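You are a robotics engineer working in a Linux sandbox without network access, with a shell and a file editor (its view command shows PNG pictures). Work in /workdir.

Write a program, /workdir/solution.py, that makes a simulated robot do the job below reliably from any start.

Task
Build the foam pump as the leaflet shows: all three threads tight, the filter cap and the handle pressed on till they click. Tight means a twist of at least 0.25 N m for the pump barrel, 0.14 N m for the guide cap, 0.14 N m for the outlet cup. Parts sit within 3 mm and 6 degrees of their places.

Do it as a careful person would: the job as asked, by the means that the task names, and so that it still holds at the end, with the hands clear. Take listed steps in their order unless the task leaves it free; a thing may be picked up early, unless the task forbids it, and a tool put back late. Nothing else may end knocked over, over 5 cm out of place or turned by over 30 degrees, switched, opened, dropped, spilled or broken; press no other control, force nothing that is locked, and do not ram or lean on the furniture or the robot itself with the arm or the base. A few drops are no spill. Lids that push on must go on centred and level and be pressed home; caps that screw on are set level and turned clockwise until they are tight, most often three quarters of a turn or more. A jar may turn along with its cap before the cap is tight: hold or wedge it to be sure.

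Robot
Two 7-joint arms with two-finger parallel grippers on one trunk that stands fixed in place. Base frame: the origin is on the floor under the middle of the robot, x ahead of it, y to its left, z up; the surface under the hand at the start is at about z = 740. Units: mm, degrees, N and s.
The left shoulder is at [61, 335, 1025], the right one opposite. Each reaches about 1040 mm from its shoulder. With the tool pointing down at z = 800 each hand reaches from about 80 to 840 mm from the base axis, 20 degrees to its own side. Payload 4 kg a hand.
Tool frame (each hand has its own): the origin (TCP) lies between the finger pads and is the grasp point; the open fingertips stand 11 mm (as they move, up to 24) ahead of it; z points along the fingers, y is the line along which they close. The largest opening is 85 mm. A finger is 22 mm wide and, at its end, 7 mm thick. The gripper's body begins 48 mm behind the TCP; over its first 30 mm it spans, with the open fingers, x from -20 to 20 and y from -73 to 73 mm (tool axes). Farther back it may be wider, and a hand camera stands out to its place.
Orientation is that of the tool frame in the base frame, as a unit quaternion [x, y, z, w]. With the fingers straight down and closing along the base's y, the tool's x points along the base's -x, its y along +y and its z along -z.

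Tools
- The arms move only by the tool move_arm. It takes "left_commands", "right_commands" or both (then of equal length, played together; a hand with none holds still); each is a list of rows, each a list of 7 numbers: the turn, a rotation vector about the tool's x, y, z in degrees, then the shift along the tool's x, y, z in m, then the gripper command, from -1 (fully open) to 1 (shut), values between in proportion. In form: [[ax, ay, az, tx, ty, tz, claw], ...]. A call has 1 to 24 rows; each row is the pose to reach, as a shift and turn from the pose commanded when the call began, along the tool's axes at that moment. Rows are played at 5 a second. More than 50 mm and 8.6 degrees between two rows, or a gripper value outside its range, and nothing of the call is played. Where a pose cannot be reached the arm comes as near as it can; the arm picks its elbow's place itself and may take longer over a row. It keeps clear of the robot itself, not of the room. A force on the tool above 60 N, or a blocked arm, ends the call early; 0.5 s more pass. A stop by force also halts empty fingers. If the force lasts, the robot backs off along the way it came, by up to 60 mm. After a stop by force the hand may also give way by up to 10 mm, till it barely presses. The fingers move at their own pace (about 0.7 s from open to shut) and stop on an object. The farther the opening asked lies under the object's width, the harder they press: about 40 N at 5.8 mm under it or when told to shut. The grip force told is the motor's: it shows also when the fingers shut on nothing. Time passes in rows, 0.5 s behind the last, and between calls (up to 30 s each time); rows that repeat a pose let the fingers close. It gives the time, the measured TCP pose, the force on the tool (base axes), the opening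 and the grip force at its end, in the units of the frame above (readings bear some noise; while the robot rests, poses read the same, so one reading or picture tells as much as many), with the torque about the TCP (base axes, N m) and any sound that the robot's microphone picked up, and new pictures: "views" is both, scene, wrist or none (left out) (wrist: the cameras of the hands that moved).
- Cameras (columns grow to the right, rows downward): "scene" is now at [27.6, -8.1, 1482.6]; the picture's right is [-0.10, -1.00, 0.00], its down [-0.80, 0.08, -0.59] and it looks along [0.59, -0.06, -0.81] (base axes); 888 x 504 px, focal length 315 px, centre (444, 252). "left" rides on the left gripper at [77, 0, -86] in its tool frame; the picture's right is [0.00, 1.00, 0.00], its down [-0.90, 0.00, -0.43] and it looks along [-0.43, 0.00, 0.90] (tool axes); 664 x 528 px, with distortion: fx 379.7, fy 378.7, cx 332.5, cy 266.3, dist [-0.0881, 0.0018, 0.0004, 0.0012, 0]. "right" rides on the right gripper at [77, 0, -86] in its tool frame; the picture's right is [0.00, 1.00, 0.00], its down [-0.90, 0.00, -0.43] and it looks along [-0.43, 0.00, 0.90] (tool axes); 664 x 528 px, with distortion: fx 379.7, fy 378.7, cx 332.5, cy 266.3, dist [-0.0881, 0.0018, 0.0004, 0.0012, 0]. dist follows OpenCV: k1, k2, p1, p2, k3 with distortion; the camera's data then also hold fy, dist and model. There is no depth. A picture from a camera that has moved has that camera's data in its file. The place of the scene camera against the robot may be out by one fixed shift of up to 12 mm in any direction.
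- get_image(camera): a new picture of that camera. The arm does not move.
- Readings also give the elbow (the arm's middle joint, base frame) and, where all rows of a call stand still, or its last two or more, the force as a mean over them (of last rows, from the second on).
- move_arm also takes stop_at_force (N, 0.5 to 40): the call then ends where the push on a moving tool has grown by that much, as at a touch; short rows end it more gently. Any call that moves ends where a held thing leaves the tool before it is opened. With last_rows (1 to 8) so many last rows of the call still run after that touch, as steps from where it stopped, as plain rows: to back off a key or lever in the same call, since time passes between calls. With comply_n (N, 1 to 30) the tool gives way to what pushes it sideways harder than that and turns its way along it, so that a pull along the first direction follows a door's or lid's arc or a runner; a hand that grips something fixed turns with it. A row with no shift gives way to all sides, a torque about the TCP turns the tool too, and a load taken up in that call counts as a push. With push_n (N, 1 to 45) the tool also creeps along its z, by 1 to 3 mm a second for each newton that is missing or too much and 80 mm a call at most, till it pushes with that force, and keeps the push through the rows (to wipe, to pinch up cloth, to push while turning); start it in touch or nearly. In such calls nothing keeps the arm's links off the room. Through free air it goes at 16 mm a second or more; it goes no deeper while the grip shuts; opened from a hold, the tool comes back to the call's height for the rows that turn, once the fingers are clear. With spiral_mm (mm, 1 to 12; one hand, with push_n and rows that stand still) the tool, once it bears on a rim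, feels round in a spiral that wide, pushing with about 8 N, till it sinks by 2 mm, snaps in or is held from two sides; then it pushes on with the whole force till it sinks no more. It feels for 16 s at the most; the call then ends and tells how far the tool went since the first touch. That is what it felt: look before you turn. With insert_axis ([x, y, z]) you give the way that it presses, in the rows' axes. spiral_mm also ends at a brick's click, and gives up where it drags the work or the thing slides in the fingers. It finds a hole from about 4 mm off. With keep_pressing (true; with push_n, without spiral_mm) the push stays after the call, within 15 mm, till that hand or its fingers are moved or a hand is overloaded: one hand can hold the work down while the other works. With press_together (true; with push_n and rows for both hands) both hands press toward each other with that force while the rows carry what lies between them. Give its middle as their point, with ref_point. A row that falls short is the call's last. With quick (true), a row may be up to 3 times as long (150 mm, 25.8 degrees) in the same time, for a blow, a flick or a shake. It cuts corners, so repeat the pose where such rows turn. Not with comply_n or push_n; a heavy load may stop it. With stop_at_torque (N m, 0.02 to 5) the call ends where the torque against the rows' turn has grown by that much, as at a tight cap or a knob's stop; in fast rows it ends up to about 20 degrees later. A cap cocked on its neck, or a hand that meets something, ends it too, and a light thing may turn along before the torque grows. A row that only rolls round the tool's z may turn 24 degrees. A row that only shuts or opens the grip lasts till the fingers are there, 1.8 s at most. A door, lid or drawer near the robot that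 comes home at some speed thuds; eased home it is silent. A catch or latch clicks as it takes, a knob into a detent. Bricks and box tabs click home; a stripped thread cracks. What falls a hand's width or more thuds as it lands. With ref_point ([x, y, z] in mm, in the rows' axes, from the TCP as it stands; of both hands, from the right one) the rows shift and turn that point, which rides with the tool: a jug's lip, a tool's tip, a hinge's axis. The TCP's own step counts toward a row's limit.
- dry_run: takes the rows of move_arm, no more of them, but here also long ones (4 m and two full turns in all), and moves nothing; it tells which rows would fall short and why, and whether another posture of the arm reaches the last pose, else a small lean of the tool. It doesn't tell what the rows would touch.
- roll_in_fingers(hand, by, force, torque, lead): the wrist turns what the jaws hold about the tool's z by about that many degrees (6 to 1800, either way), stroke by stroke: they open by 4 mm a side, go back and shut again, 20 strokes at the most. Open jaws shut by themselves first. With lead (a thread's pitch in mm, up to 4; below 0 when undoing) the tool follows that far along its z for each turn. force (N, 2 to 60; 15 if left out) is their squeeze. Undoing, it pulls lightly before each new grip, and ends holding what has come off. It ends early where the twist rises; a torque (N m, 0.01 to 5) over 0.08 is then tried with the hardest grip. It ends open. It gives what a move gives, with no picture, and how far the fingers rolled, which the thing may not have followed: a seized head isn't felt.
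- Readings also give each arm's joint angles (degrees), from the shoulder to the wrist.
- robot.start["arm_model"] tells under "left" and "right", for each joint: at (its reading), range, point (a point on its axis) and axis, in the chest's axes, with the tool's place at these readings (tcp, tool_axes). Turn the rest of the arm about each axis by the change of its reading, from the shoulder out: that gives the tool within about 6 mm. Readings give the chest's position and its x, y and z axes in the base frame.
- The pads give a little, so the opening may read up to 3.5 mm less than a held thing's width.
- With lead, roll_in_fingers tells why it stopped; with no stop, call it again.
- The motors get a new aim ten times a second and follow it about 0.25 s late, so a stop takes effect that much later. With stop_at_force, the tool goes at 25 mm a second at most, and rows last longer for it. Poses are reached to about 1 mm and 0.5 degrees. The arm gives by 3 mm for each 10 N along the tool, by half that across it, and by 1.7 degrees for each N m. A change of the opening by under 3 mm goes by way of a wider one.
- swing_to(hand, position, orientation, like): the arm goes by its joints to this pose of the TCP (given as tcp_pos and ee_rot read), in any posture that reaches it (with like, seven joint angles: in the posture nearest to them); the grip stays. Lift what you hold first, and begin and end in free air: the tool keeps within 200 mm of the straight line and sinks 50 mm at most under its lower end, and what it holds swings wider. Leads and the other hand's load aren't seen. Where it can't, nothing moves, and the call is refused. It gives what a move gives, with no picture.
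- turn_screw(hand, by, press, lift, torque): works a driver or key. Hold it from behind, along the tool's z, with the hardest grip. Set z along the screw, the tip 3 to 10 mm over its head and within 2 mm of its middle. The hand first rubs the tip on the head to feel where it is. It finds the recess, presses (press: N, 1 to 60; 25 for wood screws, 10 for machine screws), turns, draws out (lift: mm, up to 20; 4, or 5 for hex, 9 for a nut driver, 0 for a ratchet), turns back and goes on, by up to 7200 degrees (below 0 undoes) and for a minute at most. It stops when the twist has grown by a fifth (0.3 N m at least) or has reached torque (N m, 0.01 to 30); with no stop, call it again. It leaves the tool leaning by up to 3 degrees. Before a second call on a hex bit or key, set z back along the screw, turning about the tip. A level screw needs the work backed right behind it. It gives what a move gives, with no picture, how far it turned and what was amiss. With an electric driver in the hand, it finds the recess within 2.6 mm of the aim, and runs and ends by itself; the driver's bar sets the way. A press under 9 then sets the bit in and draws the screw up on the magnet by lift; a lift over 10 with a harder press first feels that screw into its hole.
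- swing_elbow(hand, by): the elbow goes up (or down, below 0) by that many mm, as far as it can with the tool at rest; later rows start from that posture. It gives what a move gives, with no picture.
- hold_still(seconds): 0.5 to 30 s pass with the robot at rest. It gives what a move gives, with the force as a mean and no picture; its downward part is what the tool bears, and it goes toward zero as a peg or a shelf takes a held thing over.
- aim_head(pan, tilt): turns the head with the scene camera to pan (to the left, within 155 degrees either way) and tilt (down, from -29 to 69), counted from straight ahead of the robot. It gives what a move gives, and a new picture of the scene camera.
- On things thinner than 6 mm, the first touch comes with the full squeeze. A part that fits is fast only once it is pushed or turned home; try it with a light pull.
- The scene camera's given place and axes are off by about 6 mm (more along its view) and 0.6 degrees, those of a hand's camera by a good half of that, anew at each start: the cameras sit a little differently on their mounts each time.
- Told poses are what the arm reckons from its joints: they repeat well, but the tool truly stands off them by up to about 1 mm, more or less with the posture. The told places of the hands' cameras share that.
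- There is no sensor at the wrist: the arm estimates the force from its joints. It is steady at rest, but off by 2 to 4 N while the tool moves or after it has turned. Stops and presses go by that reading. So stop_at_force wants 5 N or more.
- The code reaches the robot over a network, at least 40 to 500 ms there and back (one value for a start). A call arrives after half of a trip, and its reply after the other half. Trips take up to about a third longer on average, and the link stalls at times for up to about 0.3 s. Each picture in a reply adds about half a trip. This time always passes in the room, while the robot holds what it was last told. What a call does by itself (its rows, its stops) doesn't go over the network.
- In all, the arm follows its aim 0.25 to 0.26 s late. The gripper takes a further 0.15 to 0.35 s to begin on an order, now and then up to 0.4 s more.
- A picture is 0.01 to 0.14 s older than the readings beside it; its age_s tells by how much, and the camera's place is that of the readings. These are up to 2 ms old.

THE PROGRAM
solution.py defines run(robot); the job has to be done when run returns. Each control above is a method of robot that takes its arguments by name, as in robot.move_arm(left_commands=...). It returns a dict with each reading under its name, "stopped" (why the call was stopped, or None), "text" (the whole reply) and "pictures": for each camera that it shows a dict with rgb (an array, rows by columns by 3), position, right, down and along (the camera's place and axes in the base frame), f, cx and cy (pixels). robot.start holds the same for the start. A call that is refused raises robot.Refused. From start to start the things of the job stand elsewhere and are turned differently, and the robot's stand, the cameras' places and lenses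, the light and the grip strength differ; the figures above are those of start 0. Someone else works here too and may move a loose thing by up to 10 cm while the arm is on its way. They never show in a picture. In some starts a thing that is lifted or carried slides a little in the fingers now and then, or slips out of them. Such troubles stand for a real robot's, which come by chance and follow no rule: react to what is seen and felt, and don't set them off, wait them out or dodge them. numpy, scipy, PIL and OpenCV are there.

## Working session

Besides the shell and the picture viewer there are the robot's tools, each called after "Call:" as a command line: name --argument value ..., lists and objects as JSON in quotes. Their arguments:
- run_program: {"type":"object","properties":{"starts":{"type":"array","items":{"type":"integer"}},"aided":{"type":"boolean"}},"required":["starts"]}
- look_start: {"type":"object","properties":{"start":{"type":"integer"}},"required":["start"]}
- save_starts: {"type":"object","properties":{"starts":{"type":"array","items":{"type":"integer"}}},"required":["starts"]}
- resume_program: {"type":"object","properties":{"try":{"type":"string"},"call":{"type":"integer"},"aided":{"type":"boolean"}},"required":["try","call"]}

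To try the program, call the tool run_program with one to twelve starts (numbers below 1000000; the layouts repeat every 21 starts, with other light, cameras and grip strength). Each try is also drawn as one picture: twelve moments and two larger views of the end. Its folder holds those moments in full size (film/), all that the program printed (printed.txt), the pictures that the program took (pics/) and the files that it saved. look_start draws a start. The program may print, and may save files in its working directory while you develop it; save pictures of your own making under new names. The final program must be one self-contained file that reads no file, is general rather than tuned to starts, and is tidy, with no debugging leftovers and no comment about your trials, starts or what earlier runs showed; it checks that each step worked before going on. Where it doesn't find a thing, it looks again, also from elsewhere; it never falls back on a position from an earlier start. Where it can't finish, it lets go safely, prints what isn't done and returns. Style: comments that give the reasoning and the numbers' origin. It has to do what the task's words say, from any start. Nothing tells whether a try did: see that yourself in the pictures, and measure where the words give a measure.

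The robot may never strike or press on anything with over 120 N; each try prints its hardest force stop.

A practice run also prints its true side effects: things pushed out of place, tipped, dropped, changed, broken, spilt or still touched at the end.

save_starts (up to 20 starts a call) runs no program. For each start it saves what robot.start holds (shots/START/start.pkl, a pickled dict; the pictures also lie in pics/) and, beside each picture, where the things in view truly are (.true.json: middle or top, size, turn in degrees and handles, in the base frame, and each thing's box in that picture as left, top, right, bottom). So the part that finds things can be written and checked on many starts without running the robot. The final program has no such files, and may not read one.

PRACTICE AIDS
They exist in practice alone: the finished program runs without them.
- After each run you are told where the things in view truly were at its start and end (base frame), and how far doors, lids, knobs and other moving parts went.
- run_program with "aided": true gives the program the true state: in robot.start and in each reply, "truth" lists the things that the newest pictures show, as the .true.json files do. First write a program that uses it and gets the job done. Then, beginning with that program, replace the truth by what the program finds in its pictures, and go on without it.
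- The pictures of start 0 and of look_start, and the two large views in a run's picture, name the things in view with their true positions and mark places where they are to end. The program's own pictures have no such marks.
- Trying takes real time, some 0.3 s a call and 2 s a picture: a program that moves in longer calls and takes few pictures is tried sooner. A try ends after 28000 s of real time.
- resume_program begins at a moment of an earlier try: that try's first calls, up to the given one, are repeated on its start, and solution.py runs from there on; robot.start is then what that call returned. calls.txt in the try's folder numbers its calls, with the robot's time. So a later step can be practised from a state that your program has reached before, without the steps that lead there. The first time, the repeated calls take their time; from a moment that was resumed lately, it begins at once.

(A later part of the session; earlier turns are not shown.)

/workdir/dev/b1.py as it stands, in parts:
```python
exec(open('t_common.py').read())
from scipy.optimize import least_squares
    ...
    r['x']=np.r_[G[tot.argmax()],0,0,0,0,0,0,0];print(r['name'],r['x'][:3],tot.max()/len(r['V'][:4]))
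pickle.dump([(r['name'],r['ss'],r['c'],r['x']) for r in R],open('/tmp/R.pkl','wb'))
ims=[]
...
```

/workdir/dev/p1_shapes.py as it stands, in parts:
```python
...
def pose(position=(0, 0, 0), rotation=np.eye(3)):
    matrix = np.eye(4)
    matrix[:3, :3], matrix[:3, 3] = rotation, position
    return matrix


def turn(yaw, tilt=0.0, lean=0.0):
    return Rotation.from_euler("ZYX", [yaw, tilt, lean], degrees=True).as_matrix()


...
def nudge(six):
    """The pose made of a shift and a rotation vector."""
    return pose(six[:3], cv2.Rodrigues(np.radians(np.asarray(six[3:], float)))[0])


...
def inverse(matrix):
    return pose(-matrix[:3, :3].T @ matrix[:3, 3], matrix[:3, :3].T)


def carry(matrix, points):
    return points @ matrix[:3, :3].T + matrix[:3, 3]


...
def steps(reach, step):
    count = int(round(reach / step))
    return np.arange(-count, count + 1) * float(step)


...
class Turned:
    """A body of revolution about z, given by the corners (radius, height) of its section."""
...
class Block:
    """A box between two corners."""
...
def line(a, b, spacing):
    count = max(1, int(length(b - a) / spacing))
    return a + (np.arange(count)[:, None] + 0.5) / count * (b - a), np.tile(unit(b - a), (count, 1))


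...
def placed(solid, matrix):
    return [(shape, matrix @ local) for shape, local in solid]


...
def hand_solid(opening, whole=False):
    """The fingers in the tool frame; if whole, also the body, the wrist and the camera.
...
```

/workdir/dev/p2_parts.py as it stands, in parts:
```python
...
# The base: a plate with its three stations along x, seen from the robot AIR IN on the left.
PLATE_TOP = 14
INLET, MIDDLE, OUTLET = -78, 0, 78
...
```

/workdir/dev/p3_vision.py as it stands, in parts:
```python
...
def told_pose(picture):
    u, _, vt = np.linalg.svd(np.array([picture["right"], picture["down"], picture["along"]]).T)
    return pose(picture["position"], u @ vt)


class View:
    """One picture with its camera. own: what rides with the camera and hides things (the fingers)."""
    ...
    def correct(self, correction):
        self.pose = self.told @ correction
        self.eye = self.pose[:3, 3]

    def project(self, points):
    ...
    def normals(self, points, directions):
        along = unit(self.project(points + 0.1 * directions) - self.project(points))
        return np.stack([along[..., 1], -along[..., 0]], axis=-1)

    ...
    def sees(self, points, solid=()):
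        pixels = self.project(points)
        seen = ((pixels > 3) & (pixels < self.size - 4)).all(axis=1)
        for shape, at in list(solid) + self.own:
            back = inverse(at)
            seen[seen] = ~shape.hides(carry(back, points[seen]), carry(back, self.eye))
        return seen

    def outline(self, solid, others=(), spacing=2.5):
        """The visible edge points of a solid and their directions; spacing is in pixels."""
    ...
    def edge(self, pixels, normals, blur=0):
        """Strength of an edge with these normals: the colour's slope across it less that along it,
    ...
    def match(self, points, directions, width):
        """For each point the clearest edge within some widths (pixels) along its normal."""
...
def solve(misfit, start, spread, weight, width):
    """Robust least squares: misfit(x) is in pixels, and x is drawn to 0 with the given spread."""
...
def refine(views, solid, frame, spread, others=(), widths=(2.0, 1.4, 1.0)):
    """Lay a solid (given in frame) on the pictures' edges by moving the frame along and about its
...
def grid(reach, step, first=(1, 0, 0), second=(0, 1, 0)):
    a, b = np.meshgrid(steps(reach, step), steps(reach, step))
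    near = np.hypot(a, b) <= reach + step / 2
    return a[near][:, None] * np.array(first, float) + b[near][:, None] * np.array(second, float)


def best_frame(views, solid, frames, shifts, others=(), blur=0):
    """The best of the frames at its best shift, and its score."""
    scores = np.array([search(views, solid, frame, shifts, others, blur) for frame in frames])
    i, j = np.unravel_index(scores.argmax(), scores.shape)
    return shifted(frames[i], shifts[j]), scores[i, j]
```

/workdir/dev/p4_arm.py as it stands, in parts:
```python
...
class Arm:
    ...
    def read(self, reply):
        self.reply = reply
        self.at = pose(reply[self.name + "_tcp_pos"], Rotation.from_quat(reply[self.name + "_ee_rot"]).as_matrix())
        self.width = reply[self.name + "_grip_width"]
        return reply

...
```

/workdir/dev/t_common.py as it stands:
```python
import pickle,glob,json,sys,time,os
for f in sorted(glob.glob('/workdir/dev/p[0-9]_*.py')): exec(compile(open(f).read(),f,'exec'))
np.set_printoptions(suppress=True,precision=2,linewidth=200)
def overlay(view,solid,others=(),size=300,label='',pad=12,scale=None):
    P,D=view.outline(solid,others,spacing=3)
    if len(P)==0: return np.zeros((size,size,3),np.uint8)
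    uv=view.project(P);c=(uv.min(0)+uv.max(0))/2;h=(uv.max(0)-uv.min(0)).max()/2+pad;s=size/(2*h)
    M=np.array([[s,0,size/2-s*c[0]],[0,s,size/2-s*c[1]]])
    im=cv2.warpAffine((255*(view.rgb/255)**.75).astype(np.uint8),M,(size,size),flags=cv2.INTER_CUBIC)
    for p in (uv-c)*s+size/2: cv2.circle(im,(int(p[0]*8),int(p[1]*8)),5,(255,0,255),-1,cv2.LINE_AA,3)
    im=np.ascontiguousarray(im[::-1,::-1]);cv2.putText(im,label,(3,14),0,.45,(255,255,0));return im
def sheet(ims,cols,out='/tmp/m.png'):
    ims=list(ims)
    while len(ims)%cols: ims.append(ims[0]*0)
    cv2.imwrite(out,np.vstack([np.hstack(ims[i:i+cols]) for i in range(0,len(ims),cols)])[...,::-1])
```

View /tmp/m.png

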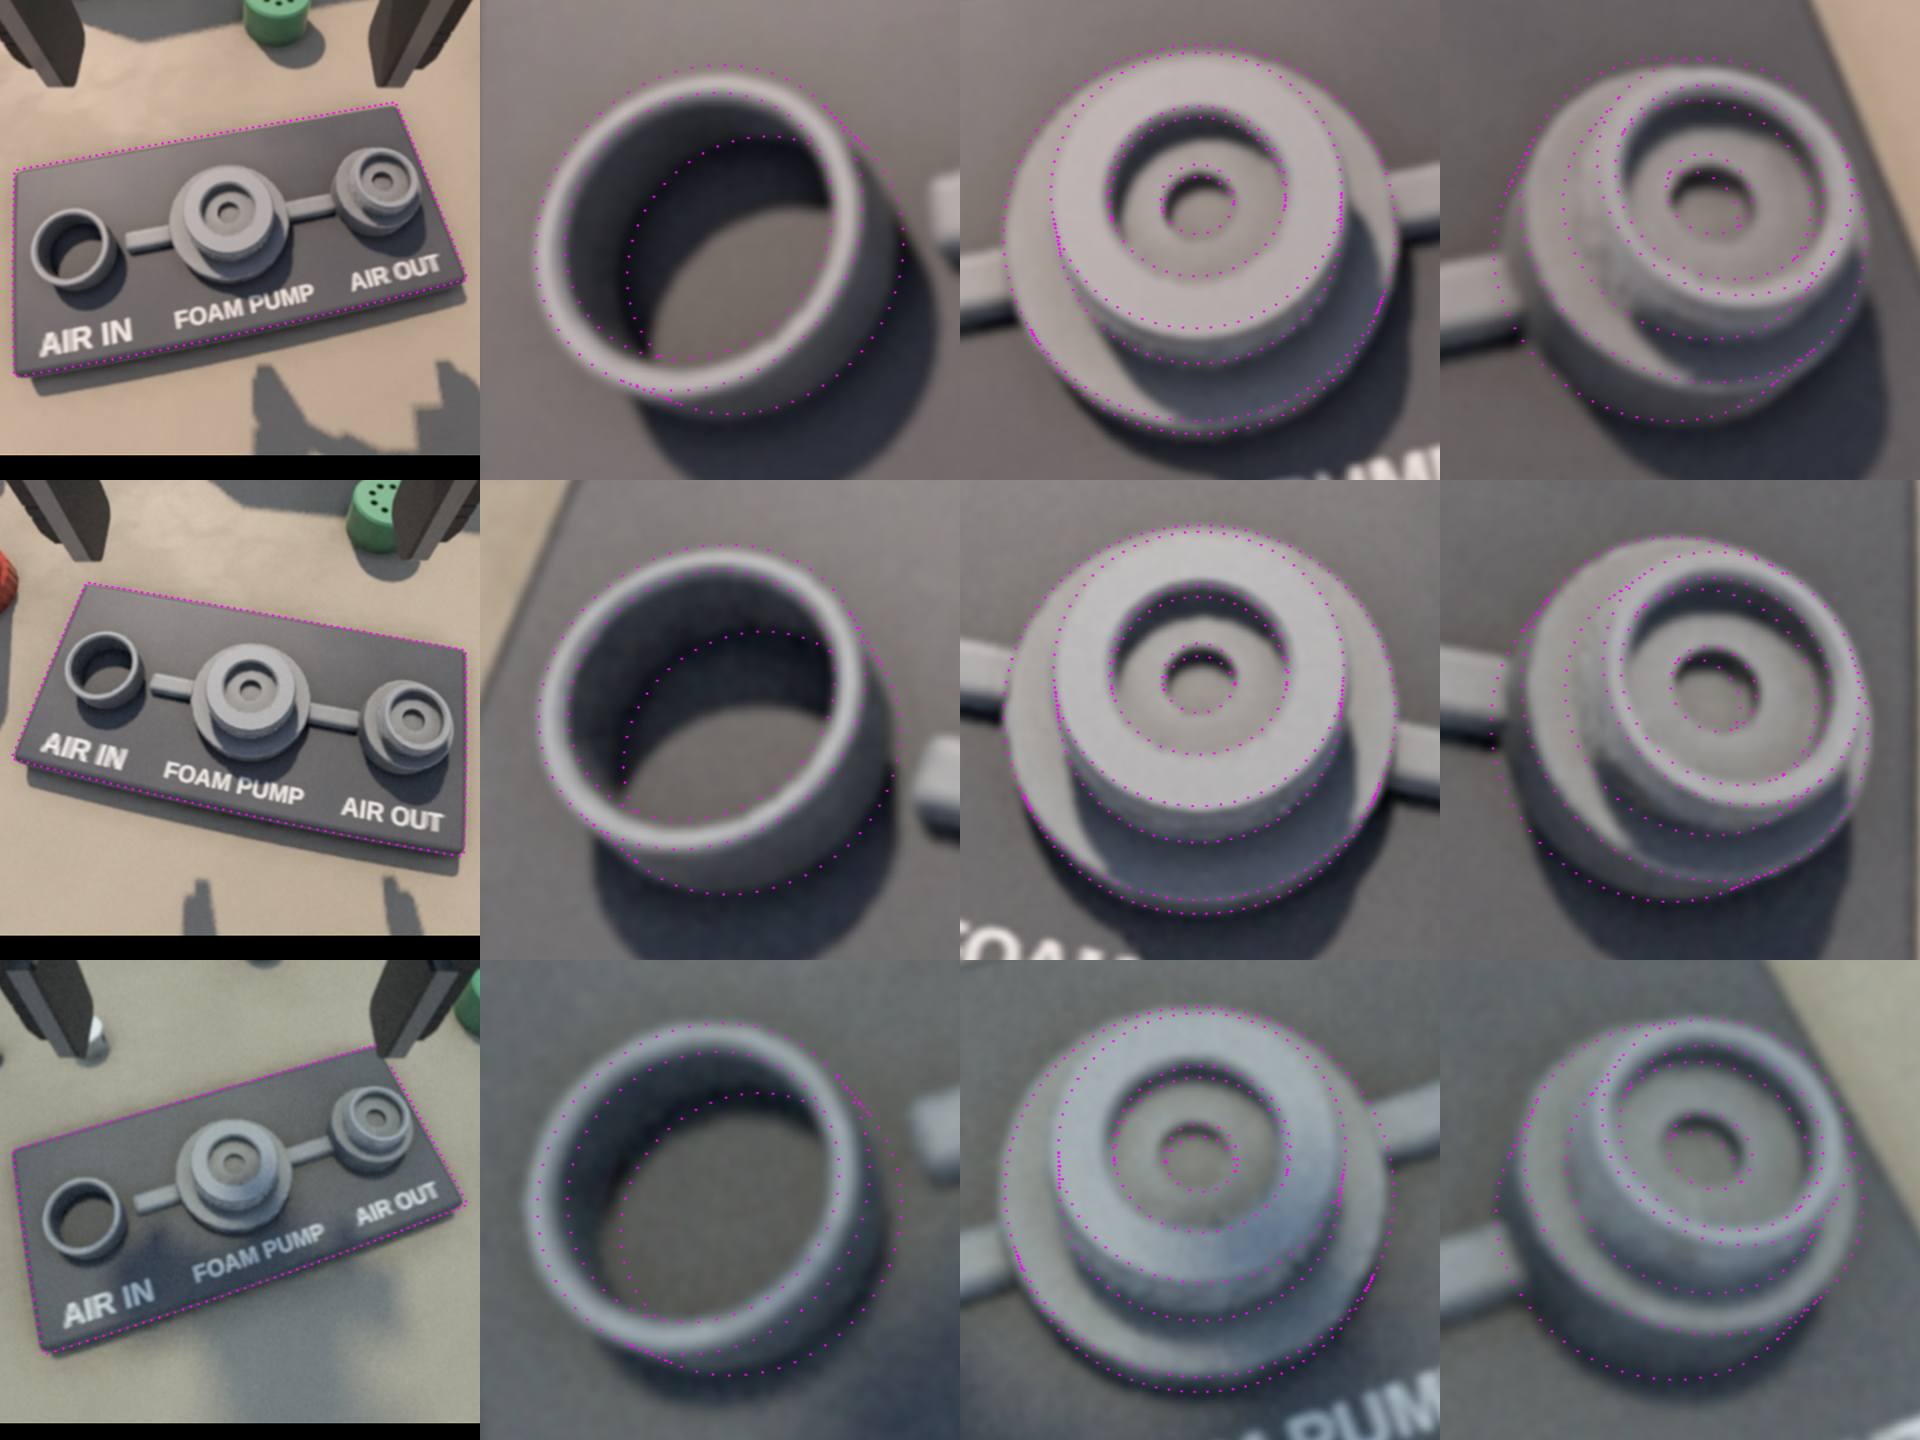

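```bash
cd /workdir/dev; cat > b2.py <<'EOF'
exec(open('t_common.py').read())
R=pickle.load(open('/tmp/R.pkl','rb'))
G0=dict(pt=17.,px=115,py=55,st=78, i_in=15.7,i_out=19.2,i_top=32,
 m_col=30.1,m_colz=26,m_foot=21.7,m_out=20.8,m_top=44,m_in=12.8,m_inz=43,m_rec=12.6,m_fl=36,m_hole=5.35,m_hz=32,
 o_col=22.2,o_colz=32,o_foot=16.7,o_out=15.7,o_top=45,o_in=12.8,o_inz=44,o_rec=12.6,o_fl=37,o_hole=5.35,o_hz=33)
K=list(G0);g0=np.array([G0[k] for k in K],float)
def circles(g):
    d=dict(zip(K,g));s=d['st']
    return [(-s,d['i_in'],d['i_top']),(-s,d['i_out'],d['i_top']),(-s,d['i_in'],d['pt']),
     (0,d['m_col'],d['m_colz']),(0,d['m_foot'],d['m_colz']),(0,d['m_out'],d['m_top']),(0,d['m_in'],d['m_inz']),(0,d['m_rec'],d['m_fl']),(0,d['m_hole'],d['m_fl']),(0,d['m_hole'],d['m_hz']),
     (s,d['o_col'],d['o_colz']),(s,d['o_foot'],d['o_colz']),(s,d['o_out'],d['o_top']),(s,d['o_in'],d['o_inz']),(s,d['o_rec'],d['o_fl']),(s,d['o_hole'],d['o_fl']),(s,d['o_hole'],d['o_hz'])]
def solid(g):
    d=dict(zip(K,g));p=d['pt']
    f=lambda a:Turned((0,p),(d[a+'_col'],p),(d[a+'_col'],d[a+'_colz']),(d[a+'_foot'],d[a+'_colz']),(d[a+'_out'],d[a+'_top']),(d[a+'_in'],d[a+'_inz']),(d[a+'_rec'],d[a+'_fl']),(d[a+'_hole'],d[a+'_fl']),(d[a+'_hole'],d[a+'_hz']),(0,d[a+'_hz']))
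    return [(Turned((d['i_in'],p),(d['i_out'],p),(d['i_out'],d['i_top']),(d['i_in'],d['i_top'])),pose((-78,0,0))),(f('m'),pose()),(f('o'),pose((78,0,0)))]
def pts(g):
    P=[];D=[];I=[]
    for i,((x,r,z),(_,r0,_)) in enumerate(zip(circles(g),circles(g0))):
        a=np.linspace(0,2*np.pi,int(r0*4),endpoint=False);P.append(np.c_[x+r*np.cos(a),r*np.sin(a),z+0*a]);D.append(np.c_[-np.sin(a),np.cos(a),0*a]);I+=[i]*len(a)
    d=dict(zip(K,g))
    for s in(-1,1):
        t=np.linspace(-105,105,50);P.append(np.c_[t,s*d['py']+0*t,d['pt']+0*t]);D.append(np.tile([1.,0,0],(50,1)))
        t=np.linspace(-45,45,25);P.append(np.c_[s*d['px']+0*t,t,d['pt']+0*t]);D.append(np.tile([0,1.,0],(25,1)));I+=[17]*75
    return np.vstack(P),np.vstack(D),np.array(I)
Vs=[[View(s['pic'],pose(),placed(hand_solid(85),s['at'][s['hand']])) for s in r[1]] for r in R]
X=np.array([r[3] for r in R]);g=g0.copy()
fr=lambda r,x:pose(r[2]+[x[6],x[7],x[9]],turn(-90+x[8]))
spread=np.array([5,5,5,.4,.4,.4,2,2,2,.3]);gs=np.full(len(K),1.5);gs[[K.index('st'),K.index('pt')]]=.05,.3
for it,w in enumerate((3,2.5,2,1.5,1.2,1,1,1)):
    P,D,I=pts(g);sol=solid(g);n=len(K);N=n+10*len(R);H=np.zeros((N,N));b=np.zeros(N);stat=[]
    dP=[(pts(g+.01*np.eye(n)[k])[0]) for k in range(n)]
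    for j,(r,V) in enumerate(zip(R,Vs)):
        for v in V:
            v.correct(nudge(X[j,:6]));F=fr(r,X[j]);W=carry(F,P);s=v.sees(W,placed(sol,F));px,nm,wt=v.match(W[s],D[s]@F[:3,:3].T,w)
            def res(x,Q): v.correct(nudge(x[:6]));return((v.project(carry(fr(r,x),Q[s]))-px)*nm).sum(1)
            e=res(X[j],P);J=np.zeros((len(e),N))
            for k in range(10): J[:,n+10*j+k]=(res(X[j]+.01*np.eye(10)[k],P)-e)/.01
            if it>1:
                for k in range(n): J[:,k]=(res(X[j],dP[k])-e)/.01
            t=wt/(1+(e/(.6*w))**2)*.3;H+=J.T@(t[:,None]*J);b+=J.T@(t*e);stat.append(np.c_[I[s],e,wt])
    pr=np.r_[1/gs**2,np.tile(1/spread**2,len(R))];st=-np.linalg.solve(H+np.diag(pr),b+pr*np.r_[g-g0,X.ravel()])*1.3
    g+=st[:n];X+=st[n:].reshape(X.shape)
print({k:round(v,2) for k,v in zip(K,g)})
stat=np.vstack(stat)
for i in range(18): s=stat[stat[:,0]==i];print(i,len(s),'w %.2f in %.2f'%(s[:,2].mean(),np.mean((s[:,2]>0)&(abs(s[:,1])<.9))),end=' | ')
print()
for r,x in zip(R,X): print(r[0],x)
pickle.dump(X,open('/tmp/X.pkl','wb'))
ims=[]
for j in(0,2,5):
    v=Vs[j][1];v.correct(nudge(X[j,:6]));ims+=[overlay(v,placed(solid(g)[i:i+1],fr(R[j],X[j])),size=480) for i in(0,1,2)]
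sheet(ims,3)
EOF
time python3 b2.py
```

```text
{'pt': np.float64(16.06), 'px': np.float64(114.48), 'py': np.float64(54.74), 'st': np.float64(77.99), 'i_in': np.float64(15.87), 'i_out': np.float64(19.05), 'i_top': np.float64(33.7), 'm_col': np.float64(30.19), 'm_colz': np.float64(27.5), 'm_foot': np.float64(21.01), 'm_out': np.float64(20.57), 'm_top': np.float64(45.72), 'm_in': np.float64(12.8), 'm_inz': np.float64(43.71), 'm_rec': np.float64(12.58), 'm_fl': np.float64(38.95), 'm_hole': np.float64(5.39), 'm_hz': np.float64(33.14), 'o_col': np.float64(22.18), 'o_colz': np.float64(33.75), 'o_foot': np.float64(16.33), 'o_out': np.float64(15.51), 'o_top': np.float64(46.65), 'o_in': np.float64(12.73), 'o_inz': np.float64(44.81), 'o_rec': np.float64(12.83), 'o_fl': np.float64(40.07), 'o_hole': np.float64(5.39), 'o_hz': np.float64(36.08)}
0 2074 w 0.95 in 0.94 | 1 2542 w 0.94 in 0.98 | 2 1049 w 0.77 in 0.30 | 3 4080 w 0.90 in 0.86 | 4 1272 w 0.79 in 0.50 | 5 2822 w 0.82 in 0.82 | 6 1734 w 0.91 in 0.88 | 7 1071 w 0.79 in 0.48 | 8 714 w 0.88 in 0.95 | 9 358 w 0.80 in 0.47 | 10 2653 w 0.93 in 0.94 | 11 1073 w 0.73 in 0.53 | 12 2079 w 0.82 in 0.81 | 13 1711 w 0.91 in 0.89 | 14 969 w 0.84 in 0.57 | 15 707 w 0.90 in 0.99 | 16 361 w 0.84 in 0.63 | 17 4820 w 0.86 in 0.78 | 
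1l [-4.61 -1.36 -3.13 -0.39 -0.04  0.01 -0.85  0.04 -0.2  -0.01]
1r [-0.08 -0.56 -4.63  0.26 -0.01  0.    0.42 -0.44  0.28 -0.01]
2l [ 0.77  2.64 -9.02 -0.15  0.18 -0.28  0.87  0.43  0.21 -0.04]
2r [ 0.56  0.84 -4.51 -0.17  0.35  0.16 -0.15  0.41 -0.12 -0.01]
3l [-0.22  1.38 -0.6  -0.28 -0.09 -0.1  -0.16 -0.66 -0.17 -0.01]
3r [-0.47 -0.41 -2.39  0.07 -0.17 -0.11  1.13  0.66 -0.1  -0.  ]
4l [ 3.68  0.21 -5.28  0.08 -0.08 -0.08  0.2   0.05 -0.07 -0.02]
4r [-0.02  3.79 -4.57 -0.33 -0.22 -0.08 -0.18  0.61 -0.13 -0.02]
6l [-0.75 -0.24 -4.18  0.24  0.19 -0.33 -0.42 -0.98  0.25 -0.01]
real	0m4.401s
user	0m7.859s
sys	0m0.446s
```

View /tmp/m.png

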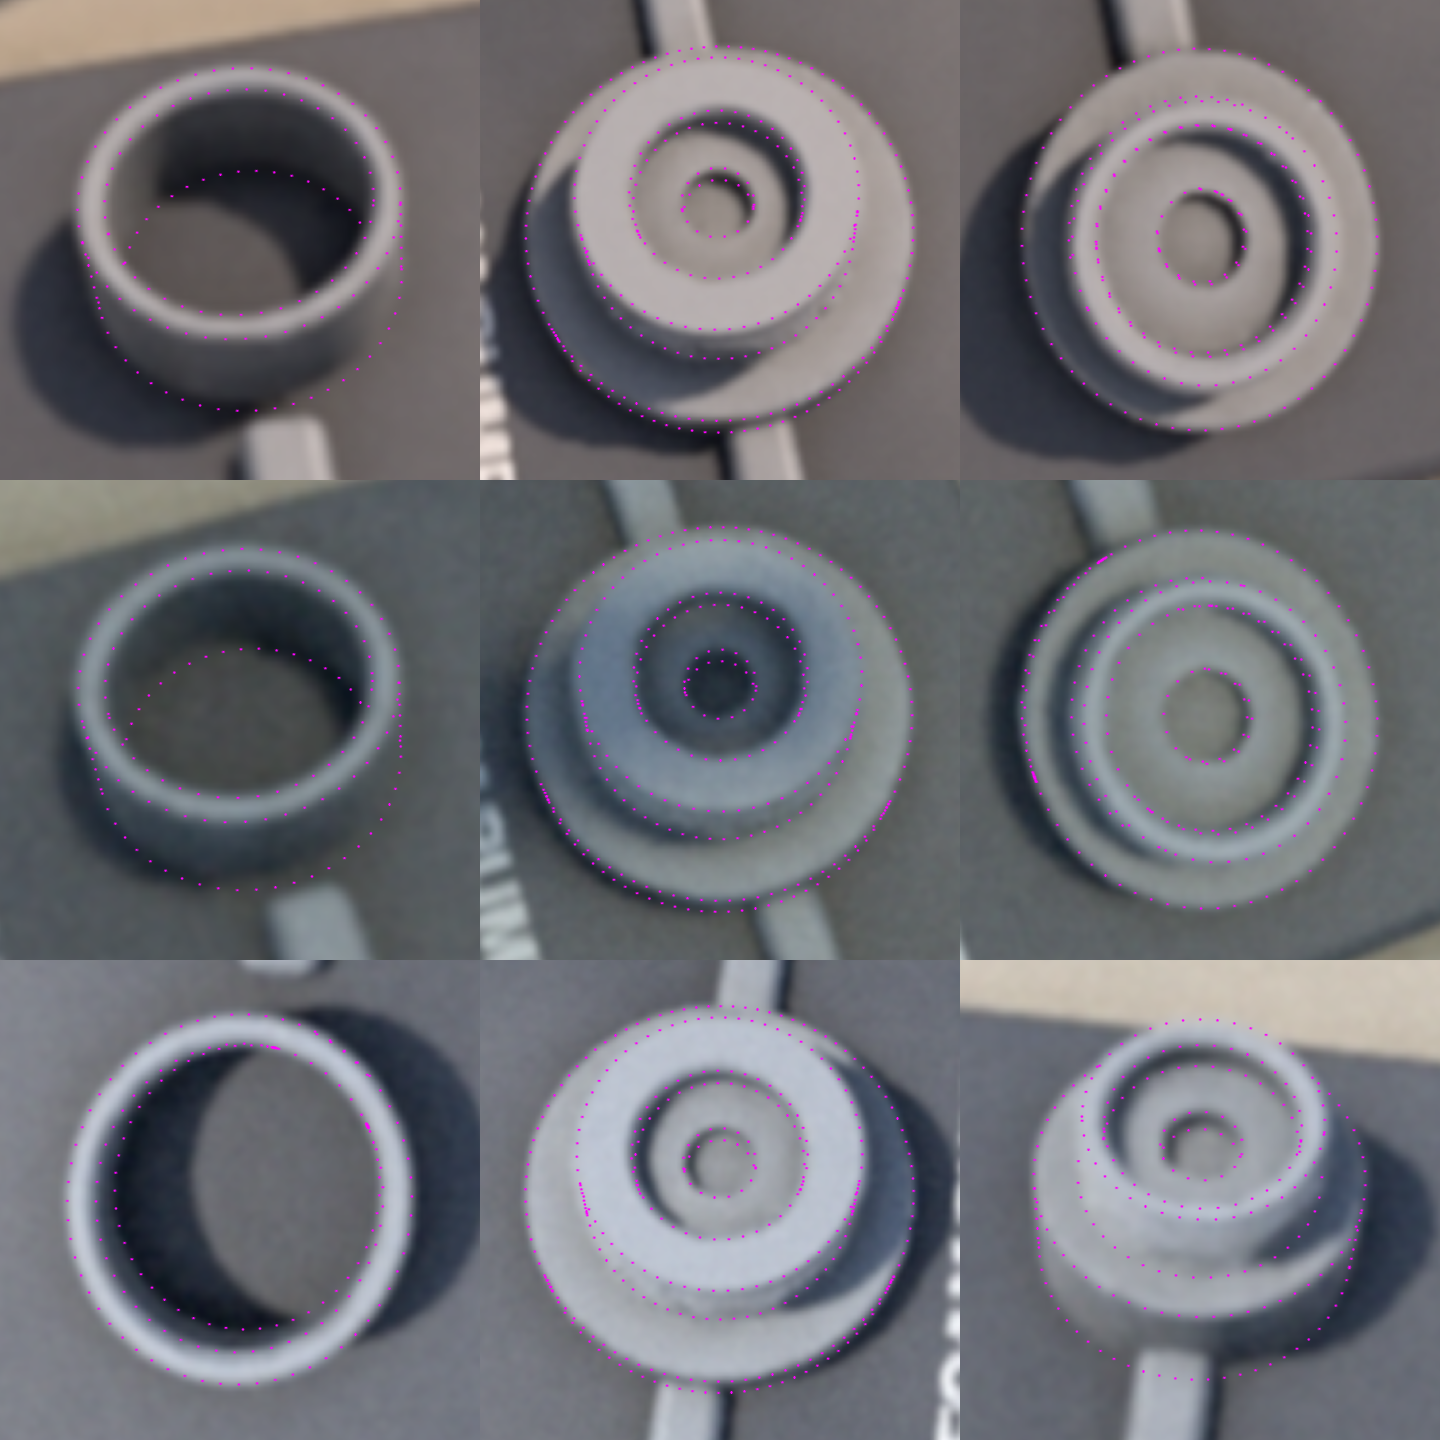

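```bash
cd /workdir/dev; python3 - <<'EOF'
s=open('p2_parts.py').read()
i=s.index('PLATE_TOP = 14')
s=s[:i]+'''PLATE_TOP = 16
INLET, MIDDLE, OUTLET = -78, 0, 78
PLATE = Block((-114.5, -54.7, 0), (114.5, 54.7, 14.4))  # to the middle of its rounded edge
STATIONS = {
    INLET: Turned((15.9, PLATE_TOP), (19.1, PLATE_TOP), (19.1, 32), (15.9, 32)),
    MIDDLE: Turned((0, PLATE_TOP), (30.2, PLATE_TOP), (30.2, 25.9), (21, 25.9), (20.6, 44), (12.8, 42.1),
                   (12.6, 37.3), (5.4, 37.3), (5.4, 32), (0, 32)),
    OUTLET: Turned((0, PLATE_TOP), (22.2, PLATE_TOP), (22.2, 32.1), (16.3, 32.1), (15.5, 45), (12.8, 43.1),
                   (12.8, 38.4), (5.4, 38.4), (5.4, 34), (0, 34))}
BASE = [(PLATE, pose())] + [(shape, pose((x, 0, 0))) for x, shape in STATIONS.items()]
'''
open('p2_parts.py','w').write(s)
EOF
cat > b3.py <<'EOF'
exec(open('t_common.py').read())
R=pickle.load(open('/tmp/R.pkl','rb'));X=pickle.load(open('/tmp/X.pkl','rb'))
out=[]
for r,x0 in zip(R,X):
    V=[View(s['pic'],pose(),placed(hand_solid(85),s['at'][s['hand']])) for s in r[1]];f0=V[0].focal.copy()
    for fs in(2,0):
        x=np.r_[x0,0];x[:3]+=1.65*np.array([0,.43,.9]);x[9]=0
        fr=lambda x:pose(r[2]+[x[6],x[7],x[9]],turn(-90+x[8]))
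        def setv(v,x): v.correct(nudge(x[:6]));v.focal=f0*(1+x[10]/100)
        for w in(2,1.4,1,1):
            seen=[]
            for v in V:
                setv(v,x);P,D=v.outline(placed(BASE,fr(x)));seen.append((v,carry(inverse(fr(x)),P),*v.match(P,D,w)))
            def mis(t):
                o=[]
                for v,P,px,n,_ in seen: setv(v,t);o.append(((v.project(carry(fr(t),P))-px)*n).sum(1))
                return np.concatenate(o)
            wt=np.concatenate([s[-1] for s in seen]);x,e=solve(mis,x,[5,5,5,.4,.4,.4,2,2,2,0,fs],wt*.3,w)
        print(r[0],x,'%.3f'%np.mean((wt>0)&(abs(e)<.5)))
    Ms=[inverse(s['at'][s['hand']])@told_pose(s['pic']) for s in r[1]]
    M=pose(np.mean([m[:3,3] for m in Ms],0),Rotation.from_matrix([m[:3,:3] for m in Ms]).mean().as_matrix());print('   M',M[:3,3],np.std([m[:3,3] for m in Ms],0),Rotation.from_matrix(M[:3,:3]).as_euler('xyz',degrees=True))
    out.append((M,x))
pickle.dump(out,open('/tmp/MX.pkl','wb'))
EOF
python3 b3.py
```

```text
1l [-4.56 -1.85  0.11 -0.32 -0.05  0.01 -0.82  0.04 -0.21  0.   -0.84] 0.572
1l [-4.56 -1.98 -1.73 -0.36 -0.06  0.01 -0.82  0.03 -0.21  0.    0.  ] 0.569
   M [ 76.5    0.25 -86.73] [0.64 0.2  0.17] [-25.54   0.01  90.06]
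1r [-0.01 -1.22 -3.82  0.28 -0.02  0.    0.43 -0.44  0.28  0.    0.28] 0.593
1r [-0.   -1.18 -3.21  0.29 -0.03 -0.    0.43 -0.44  0.28  0.    0.  ] 0.595
   M [ 76.48  -0.04 -85.2 ] [0.43 0.32 0.42] [-25.47   0.01  89.97]
2l [ 0.7   1.78 -7.24 -0.19  0.19 -0.28  0.87  0.45  0.22  0.   -0.18] 0.597
2l [ 0.7   1.76 -7.65 -0.19  0.19 -0.28  0.87  0.44  0.22  0.    0.  ] 0.598
   M [ 77.08  -0.24 -86.82] [0.7  0.39 0.15] [-25.48  -0.04  90.04]
2r [ 0.57 -0.01 -3.81 -0.2   0.35  0.16 -0.13  0.41 -0.13  0.    0.33] 0.664
2r [ 0.59  0.04 -3.09 -0.19  0.34  0.16 -0.13  0.41 -0.12  0.    0.  ] 0.664
   M [ 76.99  -0.61 -85.37] [0.56 0.88 0.42] [-25.49   0.07  89.94]
3l [-0.26  0.69  1.61 -0.27 -0.08 -0.09 -0.16 -0.66 -0.19  0.   -0.35] 0.625
3l [-0.25  0.64  0.85 -0.28 -0.08 -0.1  -0.16 -0.67 -0.19  0.    0.  ] 0.628
   M [ 76.68   0.5  -86.87] [0.38 0.29 0.07] [-25.46  -0.07  90.01]
3r [-0.46 -0.99 -0.04  0.11 -0.18 -0.12  1.12  0.68 -0.09  0.   -0.41] 0.608
3r [-0.46 -1.05 -0.94  0.1  -0.18 -0.12  1.12  0.68 -0.09  0.    0.  ] 0.608
   M [ 76.85   0.26 -85.06] [0.91 0.54 0.06] [-25.49  -0.01  89.92]
4l [ 3.67 -0.55 -3.98  0.07 -0.08 -0.07  0.19  0.04 -0.06  0.    0.06] 0.698
4l [ 3.68 -0.55 -3.84  0.07 -0.08 -0.07  0.19  0.04 -0.06  0.    0.  ] 0.696
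   M [ 76.9    0.15 -86.54] [0.05 0.39 0.19] [-25.55  -0.05  90.07]
4r [ 0.05  3.31 -1.45 -0.27 -0.24 -0.08 -0.19  0.63 -0.14  0.   -0.77] 0.643
4r [ 0.05  3.22 -3.14 -0.29 -0.24 -0.07 -0.19  0.62 -0.14  0.    0.  ] 0.645
   M [ 77.01  -0.06 -85.16] [0.45 0.45 0.35] [-25.45  -0.04  89.81]
6l [-0.71 -0.91 -2.95  0.25  0.17 -0.3  -0.42 -0.99  0.21  0.    0.13] 0.563
6l [-0.7  -0.93 -2.71  0.25  0.17 -0.29 -0.42 -0.98  0.2   0.    0.  ] 0.563
   M [ 76.98  -0.08 -86.78] [0.24 0.28 0.09] [-25.43   0.1   89.97]
```

```bash
cd /workdir/dev; cat > b4.py <<'EOF'
exec(open('t_common.py').read())
R=pickle.load(open('/tmp/R.pkl','rb'));MX=pickle.load(open('/tmp/MX.pkl','rb'))
def edges(q,s):
    return [((-11,s*q[0],-20),(-11,s*q[0],6)),((-7,s*42.6,q[1]),(7,s*42.6,q[1])),((10.5,s*44,q[2]),(10.5,s*48,q[2])),((10.5,s*q[3],-22),(10.5,s*q[3],7)),((10.5,s*q[4],-22),(10.5,s*q[4],7)),((10.5,s*44.5,q[5]),(10.5,s*48,q[5]))]
q0=np.array([42.6,11,9.3,48.6,43.4,-24.8]);Q=[]
for r,(M,x) in zip(R,MX):
    M=pose((76.9,0,-86.7 if r[0][1]=='l' else -85.2),Rotation.from_euler('xyz',[-25.5,0,90],degrees=True).as_matrix())
    V=[View(s['pic'],pose(),[]) for s in r[1]]
    for v in V: v.told=M;v.correct(nudge(x[:6]))
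    row=[]
    for s in(-1,1):
        for k in range(6):
            ds=steps(2.5,.05);sc=np.zeros(len(ds))
            for i,d in enumerate(ds):
                P,D=line(*np.array(edges(q0+d,s)[k],float),.5)
                sc[i]=sum(v.edge(v.project(P),v.normals(P,D)).mean() for v in V)
            row.append(q0[k]+ds[sc.argmax()])
    print(r[0],np.array(row),r[1][0]['w'][r[1][0]['hand']]);Q.append(row)
print(np.median(Q,0));print(np.std(Q,0))
EOF
python3 b4.py
```

```text
1l [ 43.45  10.1    9.65  50.5   45.2  -24.9   43.25  10.55   9.45  50.45  45.15 -25.1 ] 85.2
1r [ 42.3   11.95   8.35  49.15  44.05 -25.7   43.15  10.9    9.5   49.95  44.75 -25.25] 85.2
2l [ 42.35  10.65   6.8   49.    43.85 -27.    42.9    9.85   7.45  49.55  44.3  -26.55] 85.1
2r [ 42.55  11.6    8.6   49.35  44.15 -25.75  43.05  10.1    8.15  49.95  44.75 -25.9 ] 85.1
3l [ 43.2   10.65   9.1   50.05  44.8  -25.2   42.75  11.45   8.9   49.7   44.5  -25.4 ] 85.1
3r [ 42.7   11.2    9.    49.5   44.25 -25.85  42.85  10.75   8.35  49.65  44.45 -26.  ] 85.1
4l [ 42.75  10.85   8.4   49.6   44.45 -26.    42.65  10.95   8.25  49.5   44.4  -26.15] 85.2
4r [ 43.1   10.45   8.85  50.    44.7  -25.6   42.9   10.7    8.6   49.85  44.55 -25.8 ] 85.2
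6l [ 42.75  10.9    8.7   49.55  44.35 -25.95  43.25  10.55   9.    50.1   44.75 -25.45] 85.3
[ 42.75  10.85   8.7   49.55  44.35 -25.75  42.9   10.7    8.6   49.85  44.55 -25.8 ]
[0.37 0.54 0.74 0.45 0.39 0.55 0.2  0.44 0.62 0.28 0.24 0.44]
```

```bash
cd /workdir/dev; cat > /tmp/cal.py <<'EOF'


# The sharp edges of an open finger in the tool frame, as they show in the hand's camera: two of
# the pad's inner face and four of its light flank.
FINGER_EDGES = np.array([
    [(-11, 42.8, -20), (-11, 42.8, 6)], [(-7, 42.6, 10.8), (7, 42.6, 10.8)],
    [(10.5, 44, 8.65), (10.5, 48.5, 8.65)], [(10.5, 45, -25.8), (10.5, 49, -25.8)],
    [(10.5, 49.7, -22), (10.5, 49.7, 7)], [(10.5, 44.45, -22), (10.5, 44.45, 7)]])


def calibrate(views, tools):
    """A hand camera sits some millimetres off its told place. Find the correction that lays the
    open fingers on their edges, and the share of those edges that it fits."""
    lines = [line(*(edge * (1, side, 1)), 0.7) for edge in FINGER_EDGES for side in (-1, 1)]
    points, directions = (np.vstack(column) for column in zip(*lines))
    fingers = [(view, carry(tool, points), directions @ tool[:3, :3].T) for view, tool in zip(views, tools)]
    # The camera's axes: across, down, and along the view, where it is off the most.
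    shifts = np.array(list(itertools.product(steps(11, 0.7), steps(11, 0.7), steps(15, 1.5))))
    score = 0
    for view, points, directions in fingers[:2]:
        view.correct(pose())
        moved = points[::4] - (shifts @ view.pose[:3, :3].T)[:, None]
        edge = view.edge(view.project(moved), view.normals(points[::4], directions[::4]), blur=1.5)
        score = score + (edge / (edge + 0.06)).mean(axis=1)
    x = np.r_[shifts[score.argmax()], 0, 0, 0]
    for width in (2.5, 1.5, 1.0):
        for view in views:
            view.correct(nudge(x))
        matches = [view.match(points, directions, width) for view, points, directions in fingers]

        def misfit(trial):
            for view in views:
                view.correct(nudge(trial))
            return np.concatenate([((view.project(points) - pixels) * normals).sum(axis=1)
                                   for (view, points, _), (pixels, normals, _) in zip(fingers, matches)])

        weight = np.concatenate([entry[-1] for entry in matches])
        # Points on one straight edge share their error, so each counts for little.
        x, error = solve(misfit, x, [5, 5, 5, 0.25, 0.25, 0.25], 0.1 * weight, width)
    return nudge(x), float(np.mean((weight > 0) & (np.abs(error) < 0.9)))
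EOF
cat /tmp/cal.py >> p3_vision.py
cat > b5.py <<'EOF'
exec(open('t_common.py').read())
R=pickle.load(open('/tmp/R.pkl','rb'));MX=pickle.load(open('/tmp/MX.pkl','rb'))
MN=lambda h:pose((76.9,0,-86.7 if h[0]=='l' else -85.2),Rotation.from_euler('xyz',[-25.5,0,90],degrees=True).as_matrix())
for r,(M,x) in zip(R,MX):
    V=[View(s['pic'],pose(),placed(hand_solid(85),s['at'][s['hand']])) for s in r[1][:3]]
    t=time.time();C,q=calibrate(V,[v.told@inverse(MN(r[0][1])) for v in V]);t=time.time()-t
    print(r[0],C[:3,3],Rotation.from_matrix(C[:3,:3]).as_rotvec(degrees=True),'q %.2f t %.1f'%(q,t),'base cal',x[:6])
    for v in V:
        v.correct(C);o=''
        for sz in(0,3):
            F,_=best_frame([v],BASE,[pose(r[2],turn(-90))],grid(4,.7));F,q=refine([v],BASE,F,[3,3,sz,0,0,1]);o+=f'{F[:3,3]-r[2]} {q:.2f}   '
        print('      ',o)
for st in range(21):
    s=pickle.load(open(f'../shots/{st}/start.pkl','rb'));o=''
    for h in('left','right'):
        v=View(s['pictures'][h],pose(),[]);T=pose(s[h+'_tcp_pos'],Rotation.from_quat(s[h+'_ee_rot']).as_matrix())
        C,q=calibrate([v],[T]);o+=f"{(inverse(T)@v.told)[:3,3]} {C[:3,3]} {Rotation.from_matrix(C[:3,:3]).as_rotvec(degrees=True)} {q:.2f} | "
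    print(st,o)
EOF
python3 b5.py
```

```text
1l [-4.68 -0.41 -1.11] [ 0.06  0.02 -0.09] q 0.98 t 0.6 base cal [-4.56 -1.98 -1.73 -0.36 -0.06  0.01]
       [-0.63  0.23  0.  ] 0.80   [-0.5   0.19 -0.53] 0.81   
       [-0.96 -0.34  0.  ] 0.79   [-0.93 -0.24 -0.51] 0.80   
       [-1.04  0.04  0.  ] 0.78   [-1.12  0.03 -0.3 ] 0.78   
1r [-0.33 -1.5  -3.65] [0.06 0.04 0.18] q 0.97 t 0.5 base cal [-0.   -1.18 -3.21  0.29 -0.03 -0.  ]
       [ 1.01 -0.2   0.  ] 0.75   [ 0.86 -0.11  0.68] 0.81   
       [ 0.32 -1.01  0.  ] 0.80   [ 0.26 -0.92  0.54] 0.81   
       [ 0.12 -0.69  0.  ] 0.77   [ 0.3  -0.65  0.68] 0.81   
2l [ 1.07  1.43 -7.5 ] [-0.    0.01 -0.04] q 0.98 t 0.5 base cal [ 0.7   1.76 -7.65 -0.19  0.19 -0.28]
       [-0.22  0.39  0.  ] 0.79   [-0.1   0.33 -0.5 ] 0.79   
       [ 0.51 -0.49  0.  ] 0.74   [ 0.56 -0.45 -0.42] 0.76   
       [2.06 0.35 0.  ] 0.79   [ 1.95  0.33 -0.49] 0.81   
2r [ 0.49  0.29 -3.17] [-0.02  0.23  0.11] q 0.99 t 0.6 base cal [ 0.59  0.04 -3.09 -0.19  0.34  0.16]
       [-0.54 -0.23  0.  ] 0.83   [-0.48 -0.24 -0.23] 0.82   
       [-0.71  0.8   0.  ] 0.79   [-0.7   0.77 -0.13] 0.79   
       [0.22 1.08 0.  ] 0.84   [0.26 1.1  0.14] 0.85   
3l [-0.27  1.49  0.63] [ 0.01 -0.01 -0.17] q 0.97 t 0.5 base cal [-0.25  0.64  0.85 -0.28 -0.08 -0.1 ]
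       [-0.41 -0.31  0.  ] 0.75   [-0.45 -0.29  0.12] 0.76   
       [-0.35 -1.13  0.  ] 0.80   [-0.36 -1.14  0.1 ] 0.81   
       [-0.03 -0.99  0.  ] 0.76   [ 0.06 -0.98  0.37] 0.78   
3r [-0.83 -1.28 -1.07] [ 0.01 -0.07 -0.18] q 0.95 t 0.5 base cal [-0.46 -1.05 -0.94  0.1  -0.18 -0.12]
       [1.21 0.72 0.  ] 0.75   [1.18 0.74 0.12] 0.74   
       [1.08 0.6  0.  ] 0.80   [1.08 0.62 0.09] 0.80   
       [1.11 0.63 0.  ] 0.79   [1.15 0.64 0.18] 0.81   
4l [ 3.54 -0.84 -3.86] [ 0.02 -0.02 -0.13] q 0.98 t 0.5 base cal [ 3.68 -0.55 -3.84  0.07 -0.08 -0.07]
       [0.12 0.12 0.  ] 0.86   [ 0.14  0.11 -0.07] 0.86   
       [0.09 0.06 0.  ] 0.84   [ 0.09  0.07 -0.05] 0.84   
       [ 0.28 -0.06  0.  ] 0.84   [ 0.28 -0.06  0.  ] 0.84   
4r [-0.23  3.87 -2.9 ] [-0.01 -0.1  -0.15] q 0.97 t 0.5 base cal [ 0.05  3.22 -3.14 -0.29 -0.24 -0.07]
       [-0.57  0.79  0.  ] 0.79   [-0.51  0.79 -0.25] 0.79   
       [-0.1   1.12  0.  ] 0.79   [-0.06  1.05 -0.54] 0.80   
       [0.21 0.47 0.  ] 0.82   [ 0.19  0.46 -0.12] 0.82   
6l [-0.38 -0.99 -2.49] [0.13 0.05 0.01] q 0.94 t 0.5 base cal [-0.7  -0.93 -2.71  0.25  0.17 -0.29]
       [ 0.01 -1.15  0.  ] 0.74   [ 0.09 -1.19 -0.25] 0.73   
       [-0.12 -0.92  0.  ] 0.66   [-0.   -0.96 -0.25] 0.69   
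       [ 0.03 -0.62  0.  ] 0.76   [ 0.11 -0.58 -0.33] 0.75   
0 [ 76.8   -0.45 -86.5 ] [ 0.67  0.34 -0.55] [-0.02 -0.01 -0.04] 0.98 | [ 76.27   0.55 -85.55] [-4.72 -2.   -2.18] [-0.02  0.07  0.17] 0.99 | 
1 [ 77.1   0.2 -86.6] [-4.71 -0.15 -1.14] [ 0.01 -0.03 -0.03] 0.97 | [ 76.73  -0.8  -85.35] [ 0.43 -1.61 -3.57] [0.03 0.03 0.09] 0.98 | 
2 [ 76.4   0.1 -86.8] [ 1.04  0.91 -7.63] [-0.    0.02 -0.01] 0.98 | [ 77.4   1.1 -85.5] [-0.27  0.55 -2.68] [-0.01  0.13  0.14] 0.98 | 
3 [ 76.8  -0.2 -86.7] [0.02 1.38 0.6 ] [ 0.01 -0.04 -0.09] 0.97 | [ 75.53   0.37 -85.15] [-1.09 -2.42 -1.69] [ 0.02 -0.03 -0.09] 0.98 | 
4 [ 76.4  -0.1 -86.7] [ 3.44 -1.3  -4.  ] [ 0.01 -0.03 -0.09] 0.98 | [ 76.2    0.65 -85.8 ] [-1.11  3.08 -2.65] [-0.01 -0.09 -0.12] 0.98 | 
5 [ 76.8  -0.4 -86.8] [ 3.29 -2.35 -5.  ] [-0.01 -0.04 -0.18] 0.93 | [ 75.73  -0.45 -85.15] [-0.61 -0.3  -8.64] [0.   0.13 0.12] 0.97 | 
6 [ 76.6   -0.25 -86.9 ] [-0.02 -1.26 -2.49] [0.06 0.03 0.07] 0.94 | [ 75.73   0.05 -85.35] [ 1.53 -2.77  8.3 ] [0.   0.05 0.06] 0.96 | 
7 [ 76.4  -0.2 -87. ] [0.86 0.43 4.12] [ 0.01 -0.02 -0.13] 0.94 | [ 75.2   0.7 -84. ] [ -2.68   2.69 -10.74] [-0.01 -0.13 -0.17] 0.95 | 
8 [ 76.7   -0.35 -86.5 ] [-0.7   0.68 -5.55] [0.02 0.06 0.16] 0.95 | [ 76.1   0.4 -85. ] [ 4.94 -0.46 -8.05] [0.   0.05 0.07] 0.98 | 
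9 [ 76.9   0.5 -86.4] [-0.95 -0.4   3.18] [0.03 0.11 0.09] 0.90 | [ 77.4   -0.65 -85.5 ] [-0.34  1.6  -6.81] [ 0.03 -0.03  0.03] 0.97 | 
10 [ 76.93   0.35 -86.75] [ 0.22 -1.34  4.27] [0.03 0.11 0.12] 0.99 | [ 77.5  -0.6 -85. ] [1.99 0.42 4.13] [0.02 0.15 0.24] 0.93 | 
11 [ 77.2   0.1 -86.8] [ 1.22  1.34 -3.31] [ 0.01  0.03 -0.04] 0.97 | [ 77.6  -0.9 -85. ] [0.12 0.24 7.63] [0.04 0.02 0.06] 0.97 | 
12 [ 76.53   0.45 -86.95] [-4.34  2.64 -0.98] [-0.01 -0.02  0.1 ] 0.97 | [ 77.56   0.09 -85.51] [0.16 3.31 0.57] [0.02 0.04 0.1 ] 0.95 | 
13 [ 76.5  -0.3 -86.8] [ 3.24  0.18 -0.59] [ 0.03 -0.01 -0.06] 0.94 | [ 76.03   1.07 -85.25] [-0.25 -2.3   0.32] [ 0.04 -0.05 -0.12] 0.93 | 
14 [ 76.9   0.5 -86.9] [-2.97 -2.78  1.19] [-0.02  0.04  0.01] 0.98 | [ 77.73  -0.5  -85.26] [ 0.94  1.92 -2.36] [0.   0.08 0.16] 0.95 | 
15 [ 76.3   0.5 -86.1] [-3.5  -0.25 -8.33] [ 0.02 -0.04 -0.08] 0.97 | [ 77.6   0.7 -85.1] [-0.31 -0.66 -4.76] [0.03 0.02 0.05] 0.96 | 
16 [ 77.3   -0.15 -86.8 ] [ 2.46 -1.94 -1.12] [ 0.03 -0.06 -0.15] 0.94 | [ 76.2  -0.4 -85.5] [-1.19 -4.16  2.2 ] [ 0.06  0.01 -0.01] 0.96 | 
17 [ 77.1   0.  -86.8] [-0.7   2.69 -2.65] [ 0.02 -0.02 -0.07] 0.95 | [ 76.2   -0.85 -84.9 ] [ 0.62  1.37 -2.19] [ 0.02 -0.01  0.04] 0.96 | 
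18 [ 77.4   0.1 -87. ] [0.53 0.93 7.58] [ 0.03 -0.09 -0.14] 0.94 | [ 77.4  -0.8 -85.2] [ 2.25 -1.86  5.15] [ 0.04 -0.05 -0.18] 0.95 | 
19 [ 76.7  -0.2 -86.8] [-1.16 -0.13  1.06] [ 0.03 -0.04 -0.09] 0.95 | [ 75.93   0.65 -85.35] [ 2.68  1.47 -1.49] [-0.03  0.04  0.03] 0.98 | 
20 [ 76.9   0.3 -86.8] [0.37 2.08 3.06] [-0.01  0.04  0.04] 0.95 | [ 77.83  -0.56 -85.56] [-1.33 -1.34  5.53] [0.05 0.   0.01] 0.93 | 
```

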